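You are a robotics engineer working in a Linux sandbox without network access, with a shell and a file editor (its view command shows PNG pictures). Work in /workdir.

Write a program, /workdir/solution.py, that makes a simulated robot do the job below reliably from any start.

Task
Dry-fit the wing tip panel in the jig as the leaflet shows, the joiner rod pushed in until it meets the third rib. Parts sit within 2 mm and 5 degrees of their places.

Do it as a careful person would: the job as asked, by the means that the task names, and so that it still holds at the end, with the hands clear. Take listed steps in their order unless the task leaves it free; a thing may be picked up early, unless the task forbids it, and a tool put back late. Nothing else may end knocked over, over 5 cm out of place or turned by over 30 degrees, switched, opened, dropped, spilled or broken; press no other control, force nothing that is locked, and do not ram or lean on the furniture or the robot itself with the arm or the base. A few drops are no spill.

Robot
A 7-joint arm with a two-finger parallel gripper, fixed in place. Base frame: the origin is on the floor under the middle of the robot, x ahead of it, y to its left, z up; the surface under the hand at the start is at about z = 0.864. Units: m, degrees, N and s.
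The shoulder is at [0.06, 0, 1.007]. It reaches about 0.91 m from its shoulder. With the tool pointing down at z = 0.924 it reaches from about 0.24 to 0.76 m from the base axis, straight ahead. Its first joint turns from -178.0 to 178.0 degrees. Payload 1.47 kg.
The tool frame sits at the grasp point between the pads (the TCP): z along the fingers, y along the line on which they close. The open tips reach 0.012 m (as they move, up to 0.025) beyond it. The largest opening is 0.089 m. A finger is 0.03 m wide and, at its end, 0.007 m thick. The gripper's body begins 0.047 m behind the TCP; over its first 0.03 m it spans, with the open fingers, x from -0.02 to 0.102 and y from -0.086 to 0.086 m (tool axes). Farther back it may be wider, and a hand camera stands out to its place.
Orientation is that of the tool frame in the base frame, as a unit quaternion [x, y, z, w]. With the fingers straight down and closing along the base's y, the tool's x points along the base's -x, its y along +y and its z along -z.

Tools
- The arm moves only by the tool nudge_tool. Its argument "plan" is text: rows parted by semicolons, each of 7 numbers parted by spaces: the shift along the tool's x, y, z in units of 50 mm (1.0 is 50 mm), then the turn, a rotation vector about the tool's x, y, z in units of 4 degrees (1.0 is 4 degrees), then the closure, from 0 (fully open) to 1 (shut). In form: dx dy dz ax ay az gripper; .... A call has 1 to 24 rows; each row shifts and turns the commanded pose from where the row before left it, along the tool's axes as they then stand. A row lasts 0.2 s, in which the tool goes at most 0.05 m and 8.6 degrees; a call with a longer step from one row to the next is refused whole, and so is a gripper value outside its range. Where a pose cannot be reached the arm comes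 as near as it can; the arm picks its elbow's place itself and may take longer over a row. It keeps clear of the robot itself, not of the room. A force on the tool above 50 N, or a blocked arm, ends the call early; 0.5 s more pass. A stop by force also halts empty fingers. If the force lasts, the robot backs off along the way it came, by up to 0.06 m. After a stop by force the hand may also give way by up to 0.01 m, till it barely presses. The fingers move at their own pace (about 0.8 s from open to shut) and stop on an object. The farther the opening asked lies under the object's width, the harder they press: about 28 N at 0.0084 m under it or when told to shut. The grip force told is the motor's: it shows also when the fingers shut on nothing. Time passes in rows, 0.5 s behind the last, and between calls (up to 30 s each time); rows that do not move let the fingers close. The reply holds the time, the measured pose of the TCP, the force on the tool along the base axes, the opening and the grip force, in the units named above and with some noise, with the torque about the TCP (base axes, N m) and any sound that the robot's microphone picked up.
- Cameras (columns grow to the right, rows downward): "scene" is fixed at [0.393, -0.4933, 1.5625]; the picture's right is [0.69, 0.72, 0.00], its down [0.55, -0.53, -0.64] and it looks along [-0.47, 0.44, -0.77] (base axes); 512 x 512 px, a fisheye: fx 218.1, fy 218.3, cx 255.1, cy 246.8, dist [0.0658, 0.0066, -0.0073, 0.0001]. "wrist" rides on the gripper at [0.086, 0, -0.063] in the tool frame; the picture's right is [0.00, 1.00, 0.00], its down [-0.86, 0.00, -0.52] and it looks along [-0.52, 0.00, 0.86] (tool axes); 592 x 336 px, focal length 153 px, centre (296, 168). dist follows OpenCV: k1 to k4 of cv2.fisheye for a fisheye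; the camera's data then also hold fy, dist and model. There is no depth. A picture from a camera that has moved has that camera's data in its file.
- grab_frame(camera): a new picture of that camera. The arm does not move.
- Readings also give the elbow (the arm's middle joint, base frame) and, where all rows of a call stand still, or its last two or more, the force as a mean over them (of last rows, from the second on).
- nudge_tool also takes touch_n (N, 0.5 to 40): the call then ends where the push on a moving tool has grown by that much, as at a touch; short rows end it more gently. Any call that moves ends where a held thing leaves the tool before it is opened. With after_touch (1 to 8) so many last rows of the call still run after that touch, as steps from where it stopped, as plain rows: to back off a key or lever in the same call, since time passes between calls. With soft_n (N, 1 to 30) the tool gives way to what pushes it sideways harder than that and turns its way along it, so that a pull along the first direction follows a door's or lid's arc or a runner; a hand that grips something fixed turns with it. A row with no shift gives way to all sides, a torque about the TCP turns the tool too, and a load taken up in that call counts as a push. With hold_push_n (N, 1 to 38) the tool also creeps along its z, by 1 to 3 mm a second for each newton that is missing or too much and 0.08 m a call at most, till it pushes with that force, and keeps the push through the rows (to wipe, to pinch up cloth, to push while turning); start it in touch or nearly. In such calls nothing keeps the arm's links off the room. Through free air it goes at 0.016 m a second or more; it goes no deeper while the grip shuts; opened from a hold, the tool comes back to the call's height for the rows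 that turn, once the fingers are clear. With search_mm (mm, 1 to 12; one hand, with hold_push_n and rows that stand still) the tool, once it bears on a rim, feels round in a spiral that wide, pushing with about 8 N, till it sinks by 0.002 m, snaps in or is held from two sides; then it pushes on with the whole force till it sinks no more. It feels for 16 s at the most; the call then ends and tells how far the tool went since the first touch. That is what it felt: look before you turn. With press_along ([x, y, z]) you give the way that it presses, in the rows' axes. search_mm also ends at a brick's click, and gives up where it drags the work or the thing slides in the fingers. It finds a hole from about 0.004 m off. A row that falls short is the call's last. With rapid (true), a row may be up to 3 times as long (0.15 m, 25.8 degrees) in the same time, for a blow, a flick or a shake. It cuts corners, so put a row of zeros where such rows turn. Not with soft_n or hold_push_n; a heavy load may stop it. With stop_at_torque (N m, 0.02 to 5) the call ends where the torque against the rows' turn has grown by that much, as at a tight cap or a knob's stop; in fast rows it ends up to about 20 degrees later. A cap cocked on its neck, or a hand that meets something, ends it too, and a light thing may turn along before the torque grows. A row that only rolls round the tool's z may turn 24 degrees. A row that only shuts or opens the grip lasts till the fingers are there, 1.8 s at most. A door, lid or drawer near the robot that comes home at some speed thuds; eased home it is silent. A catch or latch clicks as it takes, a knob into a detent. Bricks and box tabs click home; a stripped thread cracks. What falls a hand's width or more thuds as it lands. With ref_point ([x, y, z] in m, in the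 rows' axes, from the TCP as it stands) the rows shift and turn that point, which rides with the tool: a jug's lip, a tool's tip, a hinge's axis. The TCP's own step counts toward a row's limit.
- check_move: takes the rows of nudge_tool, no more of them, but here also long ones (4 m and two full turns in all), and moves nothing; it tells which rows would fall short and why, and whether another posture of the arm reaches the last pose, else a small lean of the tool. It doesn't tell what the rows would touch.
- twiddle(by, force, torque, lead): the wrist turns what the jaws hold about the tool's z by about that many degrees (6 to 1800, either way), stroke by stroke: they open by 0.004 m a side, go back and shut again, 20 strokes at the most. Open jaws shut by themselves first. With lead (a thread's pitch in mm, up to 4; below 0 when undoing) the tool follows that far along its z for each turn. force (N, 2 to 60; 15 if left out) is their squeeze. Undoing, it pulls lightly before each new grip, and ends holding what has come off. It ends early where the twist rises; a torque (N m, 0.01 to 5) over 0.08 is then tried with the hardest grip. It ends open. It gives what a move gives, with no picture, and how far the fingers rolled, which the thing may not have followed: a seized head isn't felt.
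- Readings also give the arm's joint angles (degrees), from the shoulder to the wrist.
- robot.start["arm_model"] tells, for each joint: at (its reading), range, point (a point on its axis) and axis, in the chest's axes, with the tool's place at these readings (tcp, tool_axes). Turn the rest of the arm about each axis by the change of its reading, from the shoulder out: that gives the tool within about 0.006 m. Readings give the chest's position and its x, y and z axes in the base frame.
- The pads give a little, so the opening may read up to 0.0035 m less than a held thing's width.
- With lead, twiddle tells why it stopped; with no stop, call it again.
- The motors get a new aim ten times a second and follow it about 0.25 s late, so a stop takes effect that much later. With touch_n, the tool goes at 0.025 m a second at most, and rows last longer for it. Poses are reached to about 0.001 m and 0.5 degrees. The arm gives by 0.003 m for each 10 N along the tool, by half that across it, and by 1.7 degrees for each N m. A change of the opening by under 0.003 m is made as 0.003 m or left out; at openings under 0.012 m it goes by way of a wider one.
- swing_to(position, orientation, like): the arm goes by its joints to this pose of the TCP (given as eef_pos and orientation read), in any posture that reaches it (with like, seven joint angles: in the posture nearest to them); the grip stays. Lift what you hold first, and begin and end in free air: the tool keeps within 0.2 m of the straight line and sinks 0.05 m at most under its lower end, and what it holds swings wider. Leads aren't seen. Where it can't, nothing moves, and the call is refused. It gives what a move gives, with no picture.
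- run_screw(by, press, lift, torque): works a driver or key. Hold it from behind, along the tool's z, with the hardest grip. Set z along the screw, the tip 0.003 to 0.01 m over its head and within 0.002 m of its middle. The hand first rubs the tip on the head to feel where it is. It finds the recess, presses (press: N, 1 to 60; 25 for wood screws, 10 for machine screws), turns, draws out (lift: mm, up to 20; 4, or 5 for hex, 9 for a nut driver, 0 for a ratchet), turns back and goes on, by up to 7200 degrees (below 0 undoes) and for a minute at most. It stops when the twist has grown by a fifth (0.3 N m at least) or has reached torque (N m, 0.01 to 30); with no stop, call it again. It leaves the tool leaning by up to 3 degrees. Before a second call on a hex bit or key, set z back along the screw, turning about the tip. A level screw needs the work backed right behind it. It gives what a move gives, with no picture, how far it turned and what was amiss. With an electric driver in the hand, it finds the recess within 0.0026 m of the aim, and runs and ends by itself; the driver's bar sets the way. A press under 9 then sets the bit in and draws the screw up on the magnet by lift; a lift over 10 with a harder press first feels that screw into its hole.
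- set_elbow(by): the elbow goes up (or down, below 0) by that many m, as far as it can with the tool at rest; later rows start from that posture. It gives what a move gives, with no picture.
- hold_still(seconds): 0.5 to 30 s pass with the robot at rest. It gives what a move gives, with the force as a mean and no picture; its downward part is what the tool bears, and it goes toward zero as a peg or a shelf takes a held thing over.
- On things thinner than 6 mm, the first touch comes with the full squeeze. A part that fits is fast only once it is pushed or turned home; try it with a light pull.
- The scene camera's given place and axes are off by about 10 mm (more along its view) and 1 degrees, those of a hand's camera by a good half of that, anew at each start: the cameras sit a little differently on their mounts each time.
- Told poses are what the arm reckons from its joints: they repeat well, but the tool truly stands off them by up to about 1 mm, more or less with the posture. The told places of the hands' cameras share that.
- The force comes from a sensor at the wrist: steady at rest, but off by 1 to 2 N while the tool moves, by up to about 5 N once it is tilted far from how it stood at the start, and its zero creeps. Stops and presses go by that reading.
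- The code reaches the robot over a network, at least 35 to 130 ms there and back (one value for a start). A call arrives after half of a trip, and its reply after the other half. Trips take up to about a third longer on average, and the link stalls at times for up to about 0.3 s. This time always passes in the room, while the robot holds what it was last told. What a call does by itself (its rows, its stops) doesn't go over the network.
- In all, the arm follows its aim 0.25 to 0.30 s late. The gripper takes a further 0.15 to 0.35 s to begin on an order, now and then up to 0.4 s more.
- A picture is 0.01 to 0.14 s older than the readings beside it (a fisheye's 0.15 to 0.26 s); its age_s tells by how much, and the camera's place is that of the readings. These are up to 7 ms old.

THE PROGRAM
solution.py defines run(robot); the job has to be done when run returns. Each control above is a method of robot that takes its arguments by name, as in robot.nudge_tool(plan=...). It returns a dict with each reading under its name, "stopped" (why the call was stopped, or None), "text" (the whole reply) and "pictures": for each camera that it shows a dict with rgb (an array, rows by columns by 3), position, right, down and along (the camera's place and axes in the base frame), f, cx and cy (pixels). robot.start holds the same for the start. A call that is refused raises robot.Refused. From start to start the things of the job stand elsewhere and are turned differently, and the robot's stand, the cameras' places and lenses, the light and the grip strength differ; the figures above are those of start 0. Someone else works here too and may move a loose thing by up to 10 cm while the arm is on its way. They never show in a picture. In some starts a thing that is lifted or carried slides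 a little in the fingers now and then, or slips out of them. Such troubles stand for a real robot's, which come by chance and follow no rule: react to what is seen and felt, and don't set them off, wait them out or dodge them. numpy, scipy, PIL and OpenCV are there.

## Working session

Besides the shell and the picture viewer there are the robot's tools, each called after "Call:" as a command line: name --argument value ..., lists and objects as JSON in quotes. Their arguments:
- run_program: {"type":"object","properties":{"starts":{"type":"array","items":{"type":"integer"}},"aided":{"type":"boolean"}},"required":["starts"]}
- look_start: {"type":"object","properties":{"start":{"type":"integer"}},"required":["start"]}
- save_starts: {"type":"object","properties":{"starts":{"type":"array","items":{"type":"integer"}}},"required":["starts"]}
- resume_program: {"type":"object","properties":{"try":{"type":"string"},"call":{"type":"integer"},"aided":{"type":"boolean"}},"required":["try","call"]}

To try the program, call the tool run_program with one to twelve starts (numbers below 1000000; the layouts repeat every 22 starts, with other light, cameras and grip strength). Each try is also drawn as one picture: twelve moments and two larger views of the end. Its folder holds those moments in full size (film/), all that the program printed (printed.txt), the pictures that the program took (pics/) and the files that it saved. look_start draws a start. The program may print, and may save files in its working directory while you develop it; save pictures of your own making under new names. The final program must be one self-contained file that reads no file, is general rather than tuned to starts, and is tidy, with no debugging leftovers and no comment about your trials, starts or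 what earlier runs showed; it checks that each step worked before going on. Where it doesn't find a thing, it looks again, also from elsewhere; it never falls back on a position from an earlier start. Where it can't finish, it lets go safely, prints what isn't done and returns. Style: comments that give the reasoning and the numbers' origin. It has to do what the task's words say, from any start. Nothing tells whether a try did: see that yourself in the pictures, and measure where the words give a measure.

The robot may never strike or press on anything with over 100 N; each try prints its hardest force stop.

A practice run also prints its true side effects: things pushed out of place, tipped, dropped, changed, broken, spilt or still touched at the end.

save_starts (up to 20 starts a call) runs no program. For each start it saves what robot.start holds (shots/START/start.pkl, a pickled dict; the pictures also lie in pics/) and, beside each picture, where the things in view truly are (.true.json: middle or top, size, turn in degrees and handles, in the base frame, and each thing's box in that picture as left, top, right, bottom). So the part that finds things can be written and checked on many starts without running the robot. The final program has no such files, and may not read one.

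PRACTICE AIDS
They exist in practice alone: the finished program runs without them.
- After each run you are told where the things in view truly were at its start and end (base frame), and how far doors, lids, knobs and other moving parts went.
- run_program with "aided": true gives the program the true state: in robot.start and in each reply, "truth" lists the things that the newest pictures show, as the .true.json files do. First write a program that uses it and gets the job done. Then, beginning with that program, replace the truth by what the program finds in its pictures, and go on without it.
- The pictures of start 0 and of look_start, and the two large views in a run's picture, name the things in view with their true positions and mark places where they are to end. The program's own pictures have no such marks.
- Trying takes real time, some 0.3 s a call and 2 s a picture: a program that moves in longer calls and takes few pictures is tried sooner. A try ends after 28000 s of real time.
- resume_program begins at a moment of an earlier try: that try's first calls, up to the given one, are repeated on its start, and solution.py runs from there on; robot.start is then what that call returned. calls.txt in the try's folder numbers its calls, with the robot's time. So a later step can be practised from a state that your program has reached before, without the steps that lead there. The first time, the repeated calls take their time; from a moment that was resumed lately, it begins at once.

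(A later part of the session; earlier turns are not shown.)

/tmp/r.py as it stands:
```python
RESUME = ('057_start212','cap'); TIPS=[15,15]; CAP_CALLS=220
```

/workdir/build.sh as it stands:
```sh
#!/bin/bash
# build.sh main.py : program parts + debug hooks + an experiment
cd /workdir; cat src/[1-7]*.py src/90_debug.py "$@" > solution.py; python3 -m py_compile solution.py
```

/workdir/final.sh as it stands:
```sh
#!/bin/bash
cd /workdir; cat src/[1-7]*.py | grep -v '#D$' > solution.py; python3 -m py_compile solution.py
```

Call:
resume_program --try "057_start212" --call 508

```text
start 212: the program crashed; ended at 909 s after 54 calls; force stops 0; side effects: none; picture: runs/066_start212/film.png
truly, at the start (base frame, m): slotted main spar middle [0.273, 0.423, 0.884], turned -45.0 degrees; notched trailing edge middle [0.297, 0.447, 0.886], turned -45.0 degrees; bored root rib middle [0.632, 0.252, 0.886], turned -16.0 degrees; bored root rib middle [0.552, 0.275, 0.886], turned -16.0 degrees; outer rib middle [0.525, 0.283, 0.886], turned -16.0 degrees; outer rib middle [0.579, 0.267, 0.886], turned -16.0 degrees; outer rib middle [0.605, 0.259, 0.886], turned -16.0 degrees; outer rib middle [0.659, 0.244, 0.886], turned -16.0 degrees; slotted tip block middle [0.156, 0.689, 0.877], turned -103.0 degrees; leading edge dowel middle [0.239, 0.389, 0.883], turned -45.0 degrees; square top spar middle [0.256, 0.406, 0.883], turned -45.0 degrees; stick rest middle [0.271, 0.421, 0.873], turned -45.0 degrees; rib holder middle [0.591, 0.261, 0.872], turned -16.0 degrees; wing panel leaflet middle [0.613, 0.649, 1.179], turned -46.0 degrees
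truly, at the end (base frame, m): slotted main spar middle [0.386, 0.498, 0.889], turned -45.0 degrees; notched trailing edge middle [0.461, 0.574, 0.884], turned -45.0 degrees; bored root rib middle [0.35, 0.569, 0.893], turned -45.0 degrees; bored root rib middle [0.314, 0.604, 0.893], turned -45.0 degrees; outer rib middle [0.386, 0.534, 0.893], turned -45.0 degrees; outer rib middle [0.456, 0.463, 0.893], turned -45.0 degrees; slotted tip block middle [0.498, 0.417, 0.893], turned -45.0 degrees; leading edge dowel middle [0.35, 0.479, 0.893], turned -45.0 degrees; square top spar middle [0.378, 0.506, 0.904], turned -45.0 degrees; carbon joiner rod middle [0.338, 0.579, 0.892], turned 135.0 degrees; joiner rest middle [0.081, 0.632, 0.873], turned -60.0 degrees; stick rest middle [0.273, 0.423, 0.873], turned -45.0 degrees; upper right workbench drawer middle [0.354, 0.47, 0.72], slid to 0.0 (shut 0.0, open 0.3); balsa sheet middle [0.209, 0.945, 0.872], turned -43.0 degrees; balsa sheet middle [0.207, 0.964, 0.869], turned -44.0 degrees; balsa sheet middle [0.205, 0.983, 0.866], turned -46.0 degrees
truly, parts that move: upper right workbench drawer slides from 0 (shut) to 300 (open) mm: 0 at the start, 0 to 0 on the way, 0 at the end; lower right workbench drawer slides from 0 (shut) to 300 (open) mm: 0 at the start, 0 to 0 on the way, 0 at the end
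   elbow 25.7 25.8 0.63
   spotted joiner rest [0.25 0.3  0.34]
   spotted joiner rest [0.35 0.42 0.5 ]
   elbow 40.5 22.6 0.27
   spotted joiner rest [0.35 0.39 0.89]
   elbow 27.6 27.6 0.34
joiner rod stand [-0.67  0.95 -0.39  0.12  0.12 -0.22] 0.8
   part [ 0.26  0.04 -0.25  0.06 -0.06  0.01] 0.97
TIPPING 15
   elbow 31.5 31.4 0.59
   grip 10.0 [-0.5 -0.1  0. ] [ 0.54 -0.26 -0.3   0.01  0.12 -0.08]
    plan True 15.43 [-0.35 -0.35 -0.3 ]
    levelled False [-135.75  -10.32    6.15    0.2    -0.36   -0.03] [-0.21 -0.07  1.2 ]
    plan True 0.56 [-0.07 -0.49  0.  ]
    peck 0.0 0.0 [  6.05 -10.05  12.67   0.12   0.01  -0.06] [-0.21 -0.49 -0.4 ]
    eased True [-248.38   -9.57    7.78    0.12    0.01    6.94] [-0.07 -0.49 -0.3 ]
    eased True [-209.43   -9.97    7.58    0.21   -0.15    6.88] [-0.42 -0.28  0.7 ]
    peck 0.0 0.0 [  6.11 -10.17  12.17   0.12   0.01  -0.06] [-0.28 -0.42 -0.2 ]
    eased True [-198.39   -9.85    7.58    0.11   -0.14    6.88] [-0.35 -0.64  0.3 ]
    fed [-51.58 -10.35  12.77   0.12   0.01  -0.06] [-0.43 -0.56 -0.5 ]
    pushed 0.1 [-1.27 -0.42  0.  ]
   heights [0.1]
press again
FINAL

Traceback (most recent call last):
  File "solution.py", line 1816, in run
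    raise RuntimeError('probe only')
RuntimeError: probe only
```

```bash
cd /workdir && echo "RESUME = ('057_start212','cap'); TIPS=[36]; CAP_CALLS=160" > /tmp/r.py; sed -i "s/raise RuntimeError('probe only')/raise SystemExit('probe only')/" exp/e20.py; ./build.sh /tmp/r.py exp/e20.py
```

```text
(no output)
```

Call:
resume_program --try "057_start212" --call 508

```text
start 212: the program crashed; ended at 906 s after 49 calls; force stops 0; side effects: none; picture: runs/067_start212/film.png
truly, at the start (base frame, m): slotted main spar middle [0.273, 0.423, 0.884], turned -45.0 degrees; notched trailing edge middle [0.297, 0.447, 0.886], turned -45.0 degrees; bored root rib middle [0.632, 0.252, 0.886], turned -16.0 degrees; bored root rib middle [0.552, 0.275, 0.886], turned -16.0 degrees; outer rib middle [0.525, 0.283, 0.886], turned -16.0 degrees; outer rib middle [0.579, 0.267, 0.886], turned -16.0 degrees; outer rib middle [0.605, 0.259, 0.886], turned -16.0 degrees; outer rib middle [0.659, 0.244, 0.886], turned -16.0 degrees; slotted tip block middle [0.156, 0.689, 0.877], turned -103.0 degrees; leading edge dowel middle [0.239, 0.389, 0.883], turned -45.0 degrees; square top spar middle [0.256, 0.406, 0.883], turned -45.0 degrees; stick rest middle [0.271, 0.421, 0.873], turned -45.0 degrees; rib holder middle [0.591, 0.261, 0.872], turned -16.0 degrees; wing panel leaflet middle [0.613, 0.649, 1.179], turned -46.0 degrees
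truly, at the end (base frame, m): slotted main spar middle [0.386, 0.498, 0.889], turned -45.0 degrees; notched trailing edge middle [0.461, 0.574, 0.884], turned -45.0 degrees; bored root rib middle [0.35, 0.568, 0.893], turned -45.0 degrees; bored root rib middle [0.314, 0.604, 0.893], turned -45.0 degrees; outer rib middle [0.386, 0.533, 0.893], turned -45.0 degrees; outer rib middle [0.456, 0.463, 0.893], turned -45.0 degrees; slotted tip block middle [0.498, 0.417, 0.893], turned -45.0 degrees; leading edge dowel middle [0.35, 0.479, 0.893], turned -45.0 degrees; square top spar middle [0.378, 0.506, 0.904], turned -45.0 degrees; carbon joiner rod middle [0.338, 0.579, 0.892], turned 135.0 degrees; joiner rest middle [0.081, 0.632, 0.873], turned -61.0 degrees; stick rest middle [0.273, 0.423, 0.873], turned -45.0 degrees; upper right workbench drawer middle [0.354, 0.47, 0.72], slid to 0.0 (shut 0.0, open 0.3); balsa sheet middle [0.209, 0.945, 0.872], turned -43.0 degrees; balsa sheet middle [0.207, 0.964, 0.869], turned -44.0 degrees; balsa sheet middle [0.205, 0.983, 0.866], turned -46.0 degrees
truly, parts that move: upper right workbench drawer slides from 0 (shut) to 300 (open) mm: 0 at the start, 0 to 0 on the way, 0 at the end; lower right workbench drawer slides from 0 (shut) to 300 (open) mm: 0 at the start, 0 to 0 on the way, 0 at the end
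   elbow 25.7 25.8 0.63
   spotted joiner rest [0.28 0.31 0.34]
   spotted joiner rest [0.3  0.44 0.51]
   elbow 40.5 23.2 1.08
   spotted joiner rest [0.36 0.43 0.92]
   elbow 28.2 28.2 0.87
joiner rod stand [-0.35  1.28 -0.77  0.03  0.07 -0.57] 0.85
   part [ 0.19  0.08 -0.11  0.03  0.06  0.  ] 0.99
TIPPING 36
   elbow 36.6 36.5 0.23
   grip 10.0 [-0.2  0.2  0.3] [ 0.69 -0.17 -0.12  0.05 -0.01 -0.  ]
    plan True 1.13 [-0.5  -0.64  0.1 ]
    peck 0.0 0.0 [  7.32 -10.13  12.5    0.12   0.01  -0.06] [-0.35 -0.21 -0.3 ]
    eased True [-246.99  -10.05    8.18    0.11   -0.1     6.99] [-0.71 -0.42  0.3 ]
    eased True [-209.3   -10.06    8.48    0.11   -0.1     6.99] [-0.64 -0.21  0.4 ]
    peck 0.0 0.0 [  6.8  -10.2   12.21   0.12   0.05   0.05] [-0.28 -0.57 -0.1 ]
    eased True [-197.75   -9.83    8.38    0.12    0.01    6.94] [-0.28 -0.57  0.2 ]
    fed [-51.95 -10.02  12.31   0.12   0.05   0.05] [-0.28 -0.57 -0.5 ]
    pushed 0.17 [-1.49 -0.49 -0.4 ]
   heights [0.2]
press again
FINAL

probe only
```

```bash
cd /workdir && ./final.sh >/dev/null; for s in 213 214; do grep grab runs/057_start$s/calls.txt | awk '{printf "%s:%d ", $1,$2}'; echo; echo; done; for d in runs/057_start*; do echo -n "$d $(tail -1 $d/calls.txt) | "; done
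```

```text
2:4 4:14 6:19 8:24 10:29 12:33 18:43 21:56 30:69 67:113 76:129 97:160 99:166 102:177 104:178 113:191 149:240 159:254 183:288 193:301 228:348 237:360 261:394 271:407 295:441 305:454 368:528 370:535 373:543 376:551 378:555 382:561 399:591 402:595 411:607 435:638 445:656 449:662 529:767 542:788 547:795 569:822 571:825 574:830 578:839 

2:5 4:16 6:21 8:26 10:31 12:35 18:46 21:59 30:74 54:105 63:121 84:151 87:166 89:168 99:182 123:218 133:232 157:267 167:281 191:316 201:329 226:366 237:380 262:416 273:431 307:478 309:484 312:493 315:500 320:508 337:539 340:543 349:557 374:591 386:610 391:617 462:715 475:736 480:745 558:844 563:852 722:1067 726:1076 

runs/057_start201 690 1007.8 s nudge_tool | runs/057_start211 662 953.5 s nudge_tool | runs/057_start212 911 1445.1 s nudge_tool | runs/057_start213 675 979.8 s nudge_tool | runs/057_start214 829 1231.6 s nudge_tool | runs/057_start215 947 1536.0 s nudge_tool | runs/057_start216 9 25.2 s swing_to | runs/057_start217 634 984.5 s nudge_tool | runs/057_start218 1123 1731.4 s nudge_tool | runs/057_start219 611 926.2 s nudge_tool | runs/057_start220 634 952.0 s nudge_tool | runs/057_start221 747 1146.2 s nudge_tool | 
```

```bash
cd /workdir && ./final.sh; awk 'length>120' solution.py | wc -l; grep -c "#D" solution.py; wc -l solution.py; python3 -m pyflakes solution.py 2>&1 | head; cp -r src old/src_068; cp solution.py old/final_068.py; diff old/final_057.py solution.py
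```

```text
0
0
1694 solution.py
python3.13: No module named pyflakes
713a714,726
>         return not self.reply["stopped"]
> 
>     def orbit(self, heading):
>         """Turns the arm to that bearing. The room is not known yet, and shelves may stand right by the hand,
>         so it is first drawn in to 320 mm from the shoulder, or nearer, and feels its way round."""
>         for radius in (320, 260):
>             hub, turn = frame(*SHOULDER, 0, bearing(self.aim)), heading - bearing(self.aim)
>             x, _, z = (inv(hub) @ self.aim)[:3, 3]
>             near = frame(min(radius - x, 0), 0, max(BENCH_Z + 280 - z, 0)) @ inv(hub) @ self.aim
>             arc = [hub @ frame(yaw=yaw) @ near for yaw in np.linspace(0, turn, int(abs(turn) / 4) + 2)]
>             if not self.follow(self.way_to(hub @ near, 20) + arc, touch_n=10):
>                 return True
>         return False
784c797
<         """The height at which the hand crosses the bench. A stick gets room to tip by 30 degrees if it slips."""
---
>         """The height at which the hand crosses the bench. Sticks and rod get room to tip by 30 degrees if they slip."""
786c799
<         return self.bench + CLEAR + (50 if part and part.stand is STICKS else 0)
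---
>         return self.bench + CLEAR + (50 if part and part.stand in (STICKS, JOINER) else 0)
791,793c804,806
<         for turn in (0, 0, 50, -100, 150, -200):
<             if view is None:
<                 arm.swing(frame(*SHOULDER, BENCH_Z + 300, bearing(self.first_view.hand) + turn) @ frame(400))
---
>         for heading in (None, 40, 90, 0, -50, 140, -100):
>             if heading is not None:
>                 arm.orbit(heading)
799d811
<             view = None
804c816,819
<             arm.swing(frame(*rough[:2, 3], rough[2, 3] + 200, bearing(rough)) @ frame(-50))
---
>             heading = bearing(rough)
>             over = leaning(frame(*rough[:2, 3], rough[2, 3] + 200, heading) @ frame(-50))
>             if not (arm.orbit(heading) and arm.swing(frame(*arm.aim[:3, 3], heading))) or arm.feel(over, 10, 20):
>                 continue
1507,1510c1522,1530
<         arm.travel(high @ inv(tip), self.clear)
<         # The camera cannot tell how high the tip is in the hand; a touch on the plan can.
<         touched = arm.touch(above(high, -28) @ inv(tip), 1.2, 2)
<         error = (inv(jig) @ arm.pose @ tip)[2, 3] - 5
---
>         for _ in range(3):
>             arm.travel(high @ inv(tip), self.clear)
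>             # The camera cannot tell how high the tip is in the hand; a touch on the plan can.
>             touched = arm.touch(above(high, -28) @ inv(tip), 1.2, 2)
>             error = (inv(jig) @ arm.pose @ tip)[2, 3] - 5
>             if error < 6:
>                 break
>             # The rod has tipped in the fingers. Laying it flat on the plan levels it.
>             arm.touch(above(high, -20) @ inv(tip), 8)
```

Call:
run_program --starts '[232,233,234,235,236,237,238,239,240,241,242,260]'

```text
start 232: the program ran to its end; ended at 985 s after 616 calls; force stops 0; side effects: none; picture: runs/068_start232/film.png
truly, at the start (base frame, m): slotted main spar middle [0.295, 0.378, 0.884], turned -49.0 degrees; notched trailing edge middle [0.32, 0.401, 0.886], turned -49.0 degrees; bored root rib middle [0.561, 0.178, 0.886], turned -64.0 degrees; bored root rib middle [0.524, 0.253, 0.886], turned -64.0 degrees; outer rib middle [0.512, 0.278, 0.886], turned -64.0 degrees; outer rib middle [0.537, 0.228, 0.886], turned -64.0 degrees; outer rib middle [0.549, 0.203, 0.886], turned -64.0 degrees; outer rib middle [0.573, 0.152, 0.886], turned -64.0 degrees; slotted tip block middle [0.202, 0.717, 0.877], turned 163.0 degrees; leading edge dowel middle [0.259, 0.347, 0.883], turned -49.0 degrees; square top spar middle [0.277, 0.362, 0.883], turned -49.0 degrees; carbon joiner rod middle [0.095, 0.588, 0.884], turned -12.0 degrees; stick rest middle [0.293, 0.377, 0.873], turned -49.0 degrees; rib holder middle [0.54, 0.214, 0.872], turned -64.0 degrees; wing panel leaflet middle [0.619, 0.638, 1.179], turned -45.0 degrees
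truly, at the end (base frame, m): slotted main spar middle [0.386, 0.498, 0.889], turned -45.0 degrees; notched trailing edge middle [0.461, 0.574, 0.884], turned -45.0 degrees; bored root rib middle [0.35, 0.569, 0.893], turned -45.0 degrees; bored root rib middle [0.315, 0.604, 0.893], turned -45.0 degrees; outer rib middle [0.386, 0.534, 0.893], turned -45.0 degrees; outer rib middle [0.421, 0.499, 0.893], turned -45.0 degrees; outer rib middle [0.456, 0.463, 0.893], turned -45.0 degrees; outer rib middle [0.491, 0.428, 0.893], turned -45.0 degrees; slotted tip block middle [0.497, 0.417, 0.893], turned -45.0 degrees; leading edge dowel middle [0.35, 0.479, 0.893], turned -45.0 degrees; square top spar middle [0.378, 0.505, 0.904], turned -45.0 degrees; carbon joiner rod middle [0.338, 0.58, 0.892], turned 135.0 degrees; stick rest middle [0.293, 0.377, 0.873], turned -49.0 degrees; wing panel leaflet middle [0.619, 0.638, 1.179], turned -45.0 degrees; waxed paper carton middle [0.686, 0.502, 0.889], turned -51.0 degrees; joiner rest middle [0.096, 0.589, 0.873], turned -12.0 degrees
The panel is dry-fitted, with the joiner rod against the third rib.

start 233: the program ran to its end; ended at 1046 s after 647 calls; force stops 0; side effects: none; picture: runs/068_start233/film.png
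truly, at the start (base frame, m): slotted main spar middle [0.214, 0.398, 0.884], turned -39.0 degrees; notched trailing edge middle [0.236, 0.425, 0.886], turned -39.0 degrees; bored root rib middle [0.603, 0.257, 0.886], turned -57.0 degrees; bored root rib middle [0.557, 0.328, 0.886], turned -57.0 degrees; outer rib middle [0.541, 0.351, 0.886], turned -57.0 degrees; outer rib middle [0.572, 0.304, 0.886], turned -57.0 degrees; outer rib middle [0.588, 0.281, 0.886], turned -57.0 degrees; outer rib middle [0.618, 0.234, 0.886], turned -57.0 degrees; slotted tip block middle [0.096, 0.764, 0.877], turned 35.0 degrees; leading edge dowel middle [0.184, 0.362, 0.883], turned -39.0 degrees; square top spar middle [0.199, 0.38, 0.883], turned -39.0 degrees; carbon joiner rod middle [0.018, 0.622, 0.884], turned -54.0 degrees; stick rest middle [0.213, 0.397, 0.873], turned -39.0 degrees; joiner rest middle [0.019, 0.622, 0.873], turned -54.0 degrees
truly, at the end (base frame, m): slotted main spar middle [0.315, 0.498, 0.889], turned -45.0 degrees; notched trailing edge middle [0.39, 0.574, 0.884], turned -45.0 degrees; bored root rib middle [0.279, 0.568, 0.893], turned -45.0 degrees; bored root rib middle [0.244, 0.604, 0.893], turned -45.0 degrees; outer rib middle [0.315, 0.533, 0.893], turned -45.0 degrees; outer rib middle [0.35, 0.498, 0.893], turned -45.0 degrees; outer rib middle [0.385, 0.463, 0.893], turned -45.0 degrees; outer rib middle [0.421, 0.428, 0.893], turned -45.0 degrees; slotted tip block middle [0.427, 0.417, 0.893], turned -45.0 degrees; leading edge dowel middle [0.278, 0.479, 0.893], turned -45.0 degrees; square top spar middle [0.306, 0.506, 0.904], turned -45.0 degrees; carbon joiner rod middle [0.267, 0.579, 0.892], turned 135.0 degrees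; stick rest middle [0.214, 0.398, 0.873], turned -39.0 degrees; wing panel leaflet middle [0.556, 0.639, 1.179], turned -47.0 degrees; waxed paper carton middle [0.615, 0.502, 0.889], turned -51.0 degrees; rib holder middle [0.577, 0.292, 0.872], turned -57.0 degrees
truly, parts that move: upper right workbench drawer slides from 0 (shut) to 300 (open) mm: 0 at the start, 0 to 0 on the way, 0 at the end
The panel is dry-fitted, with the joiner rod against the third rib.

start 234: the program ran to its end; ended at 1022 s after 679 calls; force stops 0; side effects: none; picture: runs/068_start234/film.png
truly, at the start (base frame, m): slotted main spar middle [0.273, 0.423, 0.884], turned -45.0 degrees; notched trailing edge middle [0.297, 0.447, 0.886], turned -45.0 degrees; bored root rib middle [0.632, 0.252, 0.886], turned -16.0 degrees; bored root rib middle [0.552, 0.275, 0.886], turned -16.0 degrees; outer rib middle [0.525, 0.283, 0.886], turned -16.0 degrees; outer rib middle [0.579, 0.267, 0.886], turned -16.0 degrees; outer rib middle [0.605, 0.259, 0.886], turned -16.0 degrees; outer rib middle [0.659, 0.244, 0.886], turned -16.0 degrees; slotted tip block middle [0.156, 0.689, 0.877], turned -103.0 degrees; leading edge dowel middle [0.239, 0.389, 0.883], turned -45.0 degrees; square top spar middle [0.256, 0.406, 0.883], turned -45.0 degrees; carbon joiner rod middle [0.081, 0.633, 0.884], turned -60.0 degrees; rib holder middle [0.591, 0.261, 0.872], turned -16.0 degrees; stick rest middle [0.271, 0.421, 0.873], turned -45.0 degrees
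truly, at the end (base frame, m): slotted main spar middle [0.385, 0.498, 0.889], turned -45.0 degrees; notched trailing edge middle [0.461, 0.574, 0.884], turned -45.0 degrees; bored root rib middle [0.35, 0.569, 0.893], turned -45.0 degrees; bored root rib middle [0.315, 0.604, 0.893], turned -45.0 degrees; outer rib middle [0.385, 0.533, 0.893], turned -45.0 degrees; outer rib middle [0.42, 0.498, 0.893], turned -45.0 degrees; outer rib middle [0.456, 0.463, 0.893], turned -45.0 degrees; outer rib middle [0.491, 0.428, 0.893], turned -45.0 degrees; slotted tip block middle [0.498, 0.417, 0.893], turned -45.0 degrees; leading edge dowel middle [0.349, 0.479, 0.893], turned -45.0 degrees; square top spar middle [0.377, 0.506, 0.904], turned -45.0 degrees; carbon joiner rod middle [0.338, 0.58, 0.892], turned 135.0 degrees; stick rest middle [0.271, 0.421, 0.873], turned -45.0 degrees; wing panel leaflet middle [0.613, 0.649, 1.179], turned -46.0 degrees; waxed paper carton middle [0.686, 0.502, 0.889], turned -51.0 degrees; rib holder middle [0.591, 0.261, 0.872], turned -16.0 degrees
The panel is dry-fitted, with the joiner rod against the third rib.

start 235: the program ran to its end; ended at 1002 s after 630 calls; force stops 0; side effects: none; picture: runs/068_start235/film.png
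truly, at the start (base frame, m): slotted main spar middle [0.238, 0.378, 0.884], turned -44.0 degrees; notched trailing edge middle [0.261, 0.402, 0.886], turned -44.0 degrees; bored root rib middle [0.515, 0.133, 0.886], turned -61.0 degrees; bored root rib middle [0.475, 0.207, 0.886], turned -61.0 degrees; outer rib middle [0.461, 0.231, 0.886], turned -61.0 degrees; outer rib middle [0.488, 0.182, 0.886], turned -61.0 degrees; outer rib middle [0.502, 0.158, 0.886], turned -61.0 degrees; outer rib middle [0.529, 0.109, 0.886], turned -61.0 degrees; slotted tip block middle [0.175, 0.71, 0.877], turned -123.0 degrees; leading edge dowel middle [0.205, 0.344, 0.883], turned -44.0 degrees; square top spar middle [0.221, 0.36, 0.883], turned -44.0 degrees; carbon joiner rod middle [0.039, 0.619, 0.884], turned -20.0 degrees; stick rest middle [0.236, 0.376, 0.873], turned -44.0 degrees; wing panel leaflet middle [0.578, 0.615, 1.179], turned -45.0 degrees; joiner rest middle [0.039, 0.62, 0.873], turned -20.0 degrees; upper right workbench drawer middle [0.319, 0.434, 0.72], slid to 0.0 (shut 0.0, open 0.3)
truly, at the end (base frame, m): slotted main spar middle [0.35, 0.463, 0.889], turned -45.0 degrees; notched trailing edge middle [0.426, 0.538, 0.884], turned -45.0 degrees; bored root rib middle [0.315, 0.534, 0.893], turned -45.0 degrees; bored root rib middle [0.28, 0.569, 0.893], turned -45.0 degrees; outer rib middle [0.351, 0.498, 0.893], turned -45.0 degrees; outer rib middle [0.385, 0.463, 0.893], turned -45.0 degrees; outer rib middle [0.421, 0.427, 0.893], turned -45.0 degrees; outer rib middle [0.456, 0.392, 0.893], turned -45.0 degrees; slotted tip block middle [0.462, 0.381, 0.893], turned -45.0 degrees; leading edge dowel middle [0.315, 0.443, 0.893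], turned -45.0 degrees; square top spar middle [0.342, 0.471, 0.904], turned -45.0 degrees; carbon joiner rod middle [0.303, 0.544, 0.892], turned 135.0 degrees; stick rest middle [0.236, 0.376, 0.873], turned -45.0 degrees; wing panel leaflet middle [0.578, 0.615, 1.179], turned -45.0 degrees; waxed paper carton middle [0.651, 0.467, 0.889], turned -51.0 degrees; upper right workbench drawer middle [0.319, 0.434, 0.72], slid to 0.0 (shut 0.0, open 0.3)
truly, parts that move: upper right workbench drawer slides from 0 (shut) to 300 (open) mm: 0 at the start, 0 to 0 on the way, 0 at the end; lower right workbench drawer slides from 0 (shut) to 300 (open) mm: 0 at the start, 0 to 0 on the way, 0 at the end
The panel is dry-fitted, with the joiner rod against the third rib.

start 236: the program ran to its end; ended at 1442 s after 854 calls; force stops 0; side effects: none; picture: runs/068_start236/film.png
truly, at the start (base frame, m): slotted main spar middle [0.215, 0.401, 0.884], turned -47.0 degrees; notched trailing edge middle [0.24, 0.424, 0.886], turned -47.0 degrees; bored root rib middle [0.485, 0.215, 0.886], turned -48.0 degrees; bored root rib middle [0.429, 0.278, 0.886], turned -48.0 degrees; outer rib middle [0.41, 0.299, 0.886], turned -48.0 degrees; outer rib middle [0.448, 0.257, 0.886], turned -48.0 degrees; outer rib middle [0.466, 0.236, 0.886], turned -48.0 degrees; outer rib middle [0.504, 0.195, 0.886], turned -48.0 degrees; slotted tip block middle [0.039, 0.707, 0.877], turned 90.0 degrees; leading edge dowel middle [0.18, 0.369, 0.883], turned -47.0 degrees; square top spar middle [0.198, 0.384, 0.883], turned -47.0 degrees; carbon joiner rod middle [0.019, 0.549, 0.884], turned -43.0 degrees; rib holder middle [0.455, 0.245, 0.872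], turned -48.0 degrees
truly, at the end (base frame, m): slotted main spar middle [0.315, 0.498, 0.889], turned -45.0 degrees; notched trailing edge middle [0.39, 0.574, 0.884], turned -45.0 degrees; bored root rib middle [0.279, 0.569, 0.893], turned -45.0 degrees; bored root rib middle [0.244, 0.604, 0.893], turned -45.0 degrees; outer rib middle [0.315, 0.533, 0.893], turned -45.0 degrees; outer rib middle [0.35, 0.498, 0.893], turned -45.0 degrees; outer rib middle [0.385, 0.463, 0.893], turned -45.0 degrees; outer rib middle [0.421, 0.428, 0.893], turned -45.0 degrees; slotted tip block middle [0.427, 0.417, 0.893], turned -45.0 degrees; leading edge dowel middle [0.278, 0.479, 0.893], turned -45.0 degrees; square top spar middle [0.307, 0.506, 0.904], turned -45.0 degrees; carbon joiner rod middle [0.267, 0.58, 0.892], turned 135.0 degrees; stick rest middle [0.214, 0.399, 0.873], turned -47.0 degrees; wing panel leaflet middle [0.547, 0.646, 1.179], turned -45.0 degrees; rib holder middle [0.455, 0.246, 0.872], turned -48.0 degrees; waxed paper carton middle [0.615, 0.502, 0.889], turned -51.0 degrees
Fetching it back: the trailing edge slipped out of the fingers.
Fetching it back: the tip block slipped out of the fingers.
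The panel is dry-fitted, with the joiner rod against the third rib.

start 237: the program ran to its end; ended at 1197 s after 785 calls; force stops 0; side effects: none; picture: runs/068_start237/film.png
truly, at the start (base frame, m): slotted main spar middle [0.175, 0.431, 0.884], turned -52.0 degrees; notched trailing edge middle [0.202, 0.452, 0.886], turned -52.0 degrees; bored root rib middle [0.522, 0.392, 0.886], turned -44.0 degrees; bored root rib middle [0.462, 0.451, 0.886], turned -44.0 degrees; outer rib middle [0.442, 0.471, 0.886], turned -44.0 degrees; outer rib middle [0.482, 0.432, 0.886], turned -44.0 degrees; outer rib middle [0.502, 0.412, 0.886], turned -44.0 degrees; outer rib middle [0.542, 0.373, 0.886], turned -44.0 degrees; slotted tip block middle [-0.084, 0.769, 0.877], turned 125.0 degrees; leading edge dowel middle [0.137, 0.402, 0.883], turned -52.0 degrees; square top spar middle [0.156, 0.416, 0.883], turned -52.0 degrees; carbon joiner rod middle [0.02, 0.707, 0.884], turned -63.0 degrees; stick rest middle [0.173, 0.43, 0.873], turned -52.0 degrees
truly, at the end (base frame, m): slotted main spar middle [0.244, 0.569, 0.889], turned -45.0 degrees; notched trailing edge middle [0.319, 0.644, 0.884], turned -45.0 degrees; bored root rib middle [0.209, 0.639, 0.893], turned -45.0 degrees; bored root rib middle [0.173, 0.674, 0.893], turned -45.0 degrees; outer rib middle [0.244, 0.604, 0.893], turned -45.0 degrees; outer rib middle [0.279, 0.569, 0.893], turned -45.0 degrees; outer rib middle [0.315, 0.533, 0.893], turned -45.0 degrees; outer rib middle [0.35, 0.498, 0.893], turned -45.0 degrees; slotted tip block middle [0.356, 0.487, 0.893], turned -45.0 degrees; leading edge dowel middle [0.208, 0.549, 0.893], turned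 -45.0 degrees; square top spar middle [0.236, 0.576, 0.904], turned -45.0 degrees; carbon joiner rod middle [0.196, 0.65, 0.892], turned 135.0 degrees; stick rest middle [0.173, 0.429, 0.873], turned -52.0 degrees; wing panel leaflet middle [0.476, 0.717, 1.179], turned -45.0 degrees; rib holder middle [0.49, 0.42, 0.872], turned -45.0 degrees; waxed paper carton middle [0.544, 0.573, 0.889], turned -51.0 degrees
The panel is dry-fitted, with the joiner rod against the third rib.

start 238: the program ran to its end; ended at 965 s after 588 calls; force stops 0; side effects: none; picture: runs/068_start238/film.png
truly, at the start (base frame, m): slotted main spar middle [0.476, 0.179, 0.884], turned -95.0 degrees; notched trailing edge middle [0.51, 0.176, 0.886], turned -95.0 degrees; bored root rib middle [0.683, -0.133, 0.886], turned -77.0 degrees; bored root rib middle [0.664, -0.051, 0.886], turned -77.0 degrees; outer rib middle [0.658, -0.024, 0.886], turned -77.0 degrees; outer rib middle [0.67, -0.078, 0.886], turned -77.0 degrees; outer rib middle [0.677, -0.105, 0.886], turned -77.0 degrees; outer rib middle [0.69, -0.16, 0.886], turned -77.0 degrees; slotted tip block middle [0.47, 0.578, 0.877], turned 5.0 degrees; leading edge dowel middle [0.429, 0.183, 0.883], turned -95.0 degrees; square top spar middle [0.453, 0.181, 0.883], turned -95.0 degrees; carbon joiner rod middle [0.526, 0.573, 0.884], turned -97.0 degrees; joiner rest middle [0.527, 0.573, 0.873], turned -97.0 degrees; stick rest middle [0.474, 0.18, 0.873], turned -95.0 degrees
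truly, at the end (base frame, m): slotted main spar middle [0.625, 0.23, 0.889], turned -90.0 degrees; notched trailing edge middle [0.732, 0.23, 0.884], turned -90.0 degrees; bored root rib middle [0.649, 0.304, 0.893], turned -90.0 degrees; bored root rib middle [0.649, 0.354, 0.893], turned -90.0 degrees; outer rib middle [0.649, 0.254, 0.893], turned -90.0 degrees; outer rib middle [0.65, 0.205, 0.893], turned -90.0 degrees; outer rib middle [0.65, 0.155, 0.893], turned -90.0 degrees; outer rib middle [0.65, 0.105, 0.893], turned -90.0 degrees; slotted tip block middle [0.646, 0.093, 0.893], turned -90.0 degrees; leading edge dowel middle [0.585, 0.241, 0.893], turned -90.0 degrees; square top spar middle [0.624, 0.241, 0.904], turned -90.0 degrees; carbon joiner rod middle [0.648, 0.321, 0.892], turned 90.0 degrees; stick rest middle [0.474, 0.179, 0.873], turned -95.0 degrees; wing panel leaflet middle [0.895, 0.165, 1.179], turned -89.0 degrees; waxed paper carton middle [0.84, 0.02, 0.889], turned -96.0 degrees; rib holder middle [0.671, -0.093, 0.872], turned -76.0 degrees
truly, parts that move: upper right workbench drawer slides from 0 (shut) to 300 (open) mm: 0 at the start, 0 to 0 on the way, 0 at the end
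The panel is dry-fitted, with the joiner rod against the third rib.

start 239: the program ran to its end; ended at 986 s after 640 calls; force stops 0; side effects: none; picture: runs/068_start239/film.png
truly, at the start (base frame, m): slotted main spar middle [0.213, 0.381, 0.884], turned -44.0 degrees; notched trailing edge middle [0.236, 0.405, 0.886], turned -44.0 degrees; bored root rib middle [0.558, 0.236, 0.886], turned -64.0 degrees; bored root rib middle [0.521, 0.311, 0.886], turned -64.0 degrees; outer rib middle [0.509, 0.336, 0.886], turned -64.0 degrees; outer rib middle [0.533, 0.286, 0.886], turned -64.0 degrees; outer rib middle [0.546, 0.261, 0.886], turned -64.0 degrees; outer rib middle [0.571, 0.21, 0.886], turned -64.0 degrees; slotted tip block middle [0.065, 0.756, 0.877], turned 109.0 degrees; leading edge dowel middle [0.179, 0.347, 0.883], turned -44.0 degrees; square top spar middle [0.196, 0.364, 0.883], turned -44.0 degrees; carbon joiner rod middle [0.059, 0.564, 0.884], turned -54.0 degrees; stick rest middle [0.211, 0.379, 0.873], turned -44.0 degrees; joiner rest middle [0.06, 0.565, 0.873], turned -54.0 degrees
truly, at the end (base frame, m): slotted main spar middle [0.315, 0.498, 0.889], turned -45.0 degrees; notched trailing edge middle [0.39, 0.574, 0.884], turned -45.0 degrees; bored root rib middle [0.279, 0.569, 0.893], turned -45.0 degrees; bored root rib middle [0.244, 0.604, 0.893], turned -45.0 degrees; outer rib middle [0.315, 0.533, 0.893], turned -45.0 degrees; outer rib middle [0.35, 0.498, 0.893], turned -45.0 degrees; outer rib middle [0.385, 0.463, 0.893], turned -45.0 degrees; outer rib middle [0.421, 0.428, 0.893], turned -45.0 degrees; slotted tip block middle [0.427, 0.417, 0.893], turned -45.0 degrees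; leading edge dowel middle [0.278, 0.479, 0.893], turned -45.0 degrees; square top spar middle [0.306, 0.506, 0.904], turned -45.0 degrees; carbon joiner rod middle [0.267, 0.579, 0.892], turned 135.0 degrees; stick rest middle [0.211, 0.379, 0.873], turned -45.0 degrees; wing panel leaflet middle [0.547, 0.646, 1.179], turned -45.0 degrees; joiner rest middle [0.059, 0.565, 0.873], turned -55.0 degrees; waxed paper carton middle [0.615, 0.502, 0.889], turned -51.0 degrees
The panel is dry-fitted, with the joiner rod against the third rib.

start 240: the program ran to its end; ended at 958 s after 593 calls; force stops 0; side effects: none; picture: runs/068_start240/film.png
truly, at the start (base frame, m): slotted main spar middle [0.285, 0.389, 0.884], turned -37.0 degrees; notched trailing edge middle [0.306, 0.416, 0.886], turned -37.0 degrees; bored root rib middle [0.643, 0.316, 0.886], turned -12.0 degrees; bored root rib middle [0.56, 0.333, 0.886], turned -12.0 degrees; outer rib middle [0.533, 0.339, 0.886], turned -12.0 degrees; outer rib middle [0.588, 0.327, 0.886], turned -12.0 degrees; outer rib middle [0.615, 0.322, 0.886], turned -12.0 degrees; outer rib middle [0.67, 0.31, 0.886], turned -12.0 degrees; slotted tip block middle [0.154, 0.762, 0.877], turned -8.0 degrees; leading edge dowel middle [0.257, 0.351, 0.883], turned -37.0 degrees; square top spar middle [0.271, 0.37, 0.883], turned -37.0 degrees; carbon joiner rod middle [0.063, 0.556, 0.884], turned -53.0 degrees; stick rest middle [0.284, 0.388, 0.873], turned -37.0 degrees; rib holder middle [0.601, 0.322, 0.872], turned -12.0 degrees; wing panel leaflet middle [0.582, 0.674, 1.179], turned -46.0 degrees
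truly, at the end (base frame, m): slotted main spar middle [0.35, 0.533, 0.889], turned -45.0 degrees; notched trailing edge middle [0.426, 0.609, 0.884], turned -45.0 degrees; bored root rib middle [0.315, 0.604, 0.893], turned -45.0 degrees; bored root rib middle [0.279, 0.639, 0.893], turned -45.0 degrees; outer rib middle [0.35, 0.569, 0.893], turned -45.0 degrees; outer rib middle [0.385, 0.534, 0.893], turned -45.0 degrees; outer rib middle [0.42, 0.498, 0.893], turned -45.0 degrees; outer rib middle [0.456, 0.463, 0.893], turned -45.0 degrees; slotted tip block middle [0.462, 0.451, 0.893], turned -45.0 degrees; leading edge dowel middle [0.313, 0.514, 0.893], turned -45.0 degrees; square top spar middle [0.342, 0.541, 0.904], turned -45.0 degrees; carbon joiner rod middle [0.302, 0.615, 0.892], turned 135.0 degrees; stick rest middle [0.284, 0.388, 0.873], turned -37.0 degrees; wing panel leaflet middle [0.582, 0.674, 1.179], turned -46.0 degrees; waxed paper carton middle [0.65, 0.538, 0.889], turned -51.0 degrees; joiner rest middle [0.064, 0.557, 0.873], turned -53.0 degrees
truly, parts that move: upper right workbench drawer slides from 0 (shut) to 300 (open) mm: 0 at the start, 0 to 0 on the way, 0 at the end
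The panel is dry-fitted, with the joiner rod against the third rib.

start 241: the program ran to its end; ended at 965 s after 621 calls; force stops 0; side effects: none; picture: runs/068_start241/film.png
truly, at the start (base frame, m): slotted main spar middle [0.28, 0.343, 0.884], turned -45.0 degrees; notched trailing edge middle [0.304, 0.367, 0.886], turned -45.0 degrees; bored root rib middle [0.611, 0.131, 0.886], turned -59.0 degrees; bored root rib middle [0.567, 0.203, 0.886], turned -59.0 degrees; outer rib middle [0.553, 0.227, 0.886], turned -59.0 degrees; outer rib middle [0.582, 0.179, 0.886], turned -59.0 degrees; outer rib middle [0.596, 0.155, 0.886], turned -59.0 degrees; outer rib middle [0.625, 0.107, 0.886], turned -59.0 degrees; slotted tip block middle [0.184, 0.641, 0.877], turned -179.0 degrees; leading edge dowel middle [0.246, 0.31, 0.883], turned -45.0 degrees; square top spar middle [0.263, 0.326, 0.883], turned -45.0 degrees; carbon joiner rod middle [0.071, 0.61, 0.884], turned -33.0 degrees; stick rest middle [0.278, 0.342, 0.873], turned -45.0 degrees; wing panel leaflet middle [0.619, 0.579, 1.179], turned -46.0 degrees; joiner rest middle [0.072, 0.611, 0.873], turned -33.0 degrees
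truly, at the end (base frame, m): slotted main spar middle [0.386, 0.427, 0.889], turned -45.0 degrees; notched trailing edge middle [0.461, 0.503, 0.884], turned -45.0 degrees; bored root rib middle [0.35, 0.498, 0.893], turned -45.0 degrees; bored root rib middle [0.315, 0.533, 0.893], turned -45.0 degrees; outer rib middle [0.386, 0.462, 0.893], turned -45.0 degrees; outer rib middle [0.421, 0.427, 0.893], turned -45.0 degrees; outer rib middle [0.456, 0.392, 0.893], turned -45.0 degrees; outer rib middle [0.491, 0.357, 0.893], turned -45.0 degrees; slotted tip block middle [0.497, 0.346, 0.893], turned -45.0 degrees; leading edge dowel middle [0.35, 0.407, 0.893], turned -45.0 degrees; square top spar middle [0.378, 0.435, 0.904], turned -45.0 degrees; carbon joiner rod middle [0.338, 0.508, 0.892], turned 135.0 degrees; stick rest middle [0.279, 0.342, 0.873], turned -45.0 degrees; wing panel leaflet middle [0.619, 0.579, 1.179], turned -46.0 degrees; waxed paper carton middle [0.686, 0.431, 0.889], turned -51.0 degrees; upper right workbench drawer middle [0.354, 0.399, 0.72], slid to 0.0 (shut 0.0, open 0.3)
truly, parts that move: upper right workbench drawer slides from 0 (shut) to 300 (open) mm: 0 at the start, 0 to 0 on the way, 0 at the end; lower right workbench drawer slides from 0 (shut) to 300 (open) mm: 0 at the start, 0 to 0 on the way, 0 at the end
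The panel is dry-fitted, with the joiner rod against the third rib.

start 242: the program ran to its end; ended at 1261 s after 832 calls; force stops 0; side effects: none; picture: runs/068_start242/film.png
truly, at the start (base frame, m): slotted main spar middle [0.282, 0.33, 0.884], turned -48.0 degrees; notched trailing edge middle [0.307, 0.353, 0.886], turned -48.0 degrees; bored root rib middle [0.566, 0.118, 0.886], turned -72.0 degrees; bored root rib middle [0.54, 0.198, 0.886], turned -72.0 degrees; outer rib middle [0.532, 0.225, 0.886], turned -72.0 degrees; outer rib middle [0.549, 0.172, 0.886], turned -72.0 degrees; outer rib middle [0.558, 0.145, 0.886], turned -72.0 degrees; outer rib middle [0.575, 0.092, 0.886], turned -72.0 degrees; slotted tip block middle [0.028, 0.746, 0.877], turned 132.0 degrees; leading edge dowel middle [0.246, 0.299, 0.883], turned -48.0 degrees; square top spar middle [0.264, 0.314, 0.883], turned -48.0 degrees; carbon joiner rod middle [0.146, 0.624, 0.884], turned -19.0 degrees; rib holder middle [0.551, 0.158, 0.872], turned -72.0 degrees
truly, at the end (base frame, m): slotted main spar middle [0.385, 0.427, 0.889], turned -45.0 degrees; notched trailing edge middle [0.461, 0.503, 0.884], turned -45.0 degrees; bored root rib middle [0.35, 0.498, 0.893], turned -45.0 degrees; bored root rib middle [0.315, 0.533, 0.893], turned -45.0 degrees; outer rib middle [0.385, 0.462, 0.893], turned -45.0 degrees; outer rib middle [0.42, 0.427, 0.893], turned -45.0 degrees; outer rib middle [0.456, 0.392, 0.893], turned -45.0 degrees; outer rib middle [0.491, 0.357, 0.893], turned -45.0 degrees; slotted tip block middle [0.497, 0.346, 0.893], turned -45.0 degrees; leading edge dowel middle [0.349, 0.407, 0.893], turned -45.0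 degrees; square top spar middle [0.377, 0.435, 0.904], turned -45.0 degrees; carbon joiner rod middle [0.338, 0.509, 0.892], turned 135.0 degrees; stick rest middle [0.281, 0.33, 0.873], turned -48.0 degrees; wing panel leaflet middle [0.617, 0.576, 1.179], turned -45.0 degrees; waxed paper carton middle [0.686, 0.432, 0.889], turned -51.0 degrees; rib holder middle [0.551, 0.158, 0.872], turned -72.0 degrees
truly, parts that move: upper right workbench drawer slides from 0 (shut) to 300 (open) mm: 0 at the start, 0 to 0 on the way, 0 at the end
The panel is dry-fitted, with the joiner rod against the third rib.

start 260: the program ran to its end; ended at 1151 s after 715 calls; force stops 0; side effects: none; picture: runs/068_start260/film.png
truly, at the start (base frame, m): slotted main spar middle [0.476, 0.179, 0.884], turned -95.0 degrees; notched trailing edge middle [0.51, 0.176, 0.886], turned -95.0 degrees; bored root rib middle [0.683, -0.133, 0.886], turned -77.0 degrees; bored root rib middle [0.664, -0.051, 0.886], turned -77.0 degrees; outer rib middle [0.658, -0.024, 0.886], turned -77.0 degrees; outer rib middle [0.67, -0.078, 0.886], turned -77.0 degrees; outer rib middle [0.677, -0.105, 0.886], turned -77.0 degrees; outer rib middle [0.69, -0.16, 0.886], turned -77.0 degrees; slotted tip block middle [0.471, 0.578, 0.877], turned 5.0 degrees; leading edge dowel middle [0.429, 0.183, 0.883], turned -95.0 degrees; square top spar middle [0.453, 0.181, 0.883], turned -95.0 degrees; carbon joiner rod middle [0.526, 0.573, 0.884], turned -97.0 degrees; stick rest middle [0.474, 0.179, 0.873], turned -95.0 degrees; rib holder middle [0.671, -0.092, 0.872], turned -77.0 degrees
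truly, at the end (base frame, m): slotted main spar middle [0.625, 0.23, 0.889], turned -90.0 degrees; notched trailing edge middle [0.732, 0.23, 0.884], turned -90.0 degrees; bored root rib middle [0.65, 0.305, 0.893], turned -90.0 degrees; bored root rib middle [0.649, 0.355, 0.893], turned -90.0 degrees; outer rib middle [0.65, 0.255, 0.893], turned -90.0 degrees; outer rib middle [0.65, 0.205, 0.893], turned -90.0 degrees; outer rib middle [0.65, 0.155, 0.893], turned -90.0 degrees; outer rib middle [0.651, 0.105, 0.893], turned -90.0 degrees; slotted tip block middle [0.647, 0.092, 0.893], turned -90.0 degrees; leading edge dowel middle [0.586, 0.241, 0.893], turned -90.0 degrees; square top spar middle [0.625, 0.241, 0.904], turned -90.0 degrees; carbon joiner rod middle [0.648, 0.325, 0.892], turned 90.0 degrees; stick rest middle [0.475, 0.179, 0.873], turned -95.0 degrees; wing panel leaflet middle [0.895, 0.164, 1.179], turned -89.0 degrees; waxed paper carton middle [0.84, 0.02, 0.889], turned -96.0 degrees; rib holder middle [0.671, -0.092, 0.872], turned -77.0 degrees
truly, parts that move: upper right workbench drawer slides from 0 (shut) to 300 (open) mm: 0 at the start, 0 to 0 on the way, 0 at the end; upper left workbench drawer slides from 0 (shut) to 300 (open) mm: 0 at the start, 0 to 0 on the way, 0 at the end
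The panel is dry-fitted, with the joiner rod against the third rib.
```

```bash
cd /workdir && grep grab runs/068_start260/calls.txt | awk '{printf "%s:%d ", $1,$2}'; echo; tail -n 125 runs/068_start260/calls.txt | awk '{printf "%s:%s%s ", $1, $2, substr($4,1,2)}'; echo; echo; grep grab runs/068_start238/calls.txt | tail -n 2;  tail -n 105 runs/068_start238/calls.txt | head -50| awk '{printf "%s:%s%s ", $1, $2, substr($4,1,2)}'
```

```text
4:26 6:38 8:44 10:49 12:55 14:58 20:70 23:82 32:97 56:129 65:145 86:178 88:180 90:193 92:199 94:203 97:219 99:221 108:237 132:274 141:290 188:354 197:367 227:411 236:426 258:462 267:476 289:509 298:522 320:555 322:562 325:573 328:581 332:587 341:600 375:644 385:662 389:669 458:768 469:787 473:792 534:868 536:871 539:875 543:885 
591:969.6nu 592:971.0nu 593:972.1nu 594:973.2nu 595:974.5nu 596:975.3sw 597:976.2nu 598:977.2nu 599:979.0nu 600:981.1nu 601:982.4nu 602:983.3sw 603:984.3nu 604:986.5nu 605:987.8nu 606:990.0nu 607:991.3nu 608:992.2sw 609:993.1nu 610:994.3nu 611:996.3nu 612:998.4nu 613:999.7nu 614:1000.6sw 615:1001.6nu 616:1002.7nu 617:1004.6nu 618:1006.8nu 619:1008.1nu 620:1009.0sw 621:1010.7nu 622:1012.5nu 623:1014.5nu 624:1016.7nu 625:1018.0nu 626:1018.9sw 627:1019.8nu 628:1020.8nu 629:1022.8nu 630:1025.0nu 631:1026.4nu 632:1027.2sw 633:1028.2nu 634:1029.3nu 635:1031.3nu 636:1033.0nu 637:1033.9nu 638:1035.3nu 639:1036.8nu 640:1037.8nu 641:1039.0nu 642:1039.9nu 643:1041.4nu 644:1042.8nu 645:1043.9nu 646:1045.0nu 647:1045.8nu 648:1047.3nu 649:1048.8nu 650:1049.8nu 651:1050.8nu 652:1052.1nu 653:1053.0sw 654:1053.8nu 655:1056.9nu 656:1058.8nu 657:1060.7nu 658:1062.5nu 659:1064.2nu 660:1065.5nu 661:1066.3sw 662:1067.5nu 663:1070.6nu 664:1072.5nu 665:1074.2nu 666:1075.2nu 667:1076.7nu 668:1078.1nu 669:1079.2nu 670:1080.7nu 671:1082.0nu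 672:1082.9sw 673:1083.9nu 674:1085.0nu 675:1086.9nu 676:1088.5nu 677:1090.2nu 678:1091.7nu 679:1093.2nu 680:1094.2nu 681:1095.3nu 682:1096.2nu 683:1097.7nu 684:1099.1nu 685:1100.2nu 686:1101.3nu 687:1102.2nu 688:1103.6nu 689:1105.1nu 690:1106.1nu 691:1107.2nu 692:1109.3nu 693:1110.2sw 694:1111.2nu 695:1114.3nu 696:1115.9nu 697:1117.7nu 698:1119.6nu 699:1121.2nu 700:1122.5nu 701:1123.4sw 702:1125.0nu 703:1129.0nu 704:1131.0nu 705:1133.0nu 706:1134.3nu 707:1135.2sw 708:1136.9nu 709:1138.8nu 710:1141.2nu 711:1143.4nu 712:1145.5nu 713:1146.3sw 714:1148.0nu 715:1151.3nu 

489 800.9 s grab_frame
493 811.3 s grab_frame
484:792.9gr 485:795.4nu 486:795.5gr 487:799.9nu 488:800.8se 489:800.9gr 490:808.5nu 491:809.9se 492:811.1nu 493:811.3gr 494:813.2nu 495:814.4se 496:815.9nu 497:817.7nu 498:819.5nu 499:821.0nu 500:822.2nu 501:827.4nu 502:831.8nu 503:835.3nu 504:836.5nu 505:837.6nu 506:838.6nu 507:840.0nu 508:841.7nu 509:844.7nu 510:845.7nu 511:846.6nu 512:847.8nu 513:848.9nu 514:850.4nu 515:852.0nu 516:853.3nu 517:854.1sw 518:855.3nu 519:857.2nu 520:858.4nu 521:861.0nu 522:864.5nu 523:865.7nu 524:866.7nu 525:868.0nu 526:868.8sw 527:869.8nu 528:875.4nu 529:876.7nu 530:878.8nu 531:880.1nu 532:880.9sw 533:881.7nu 
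```

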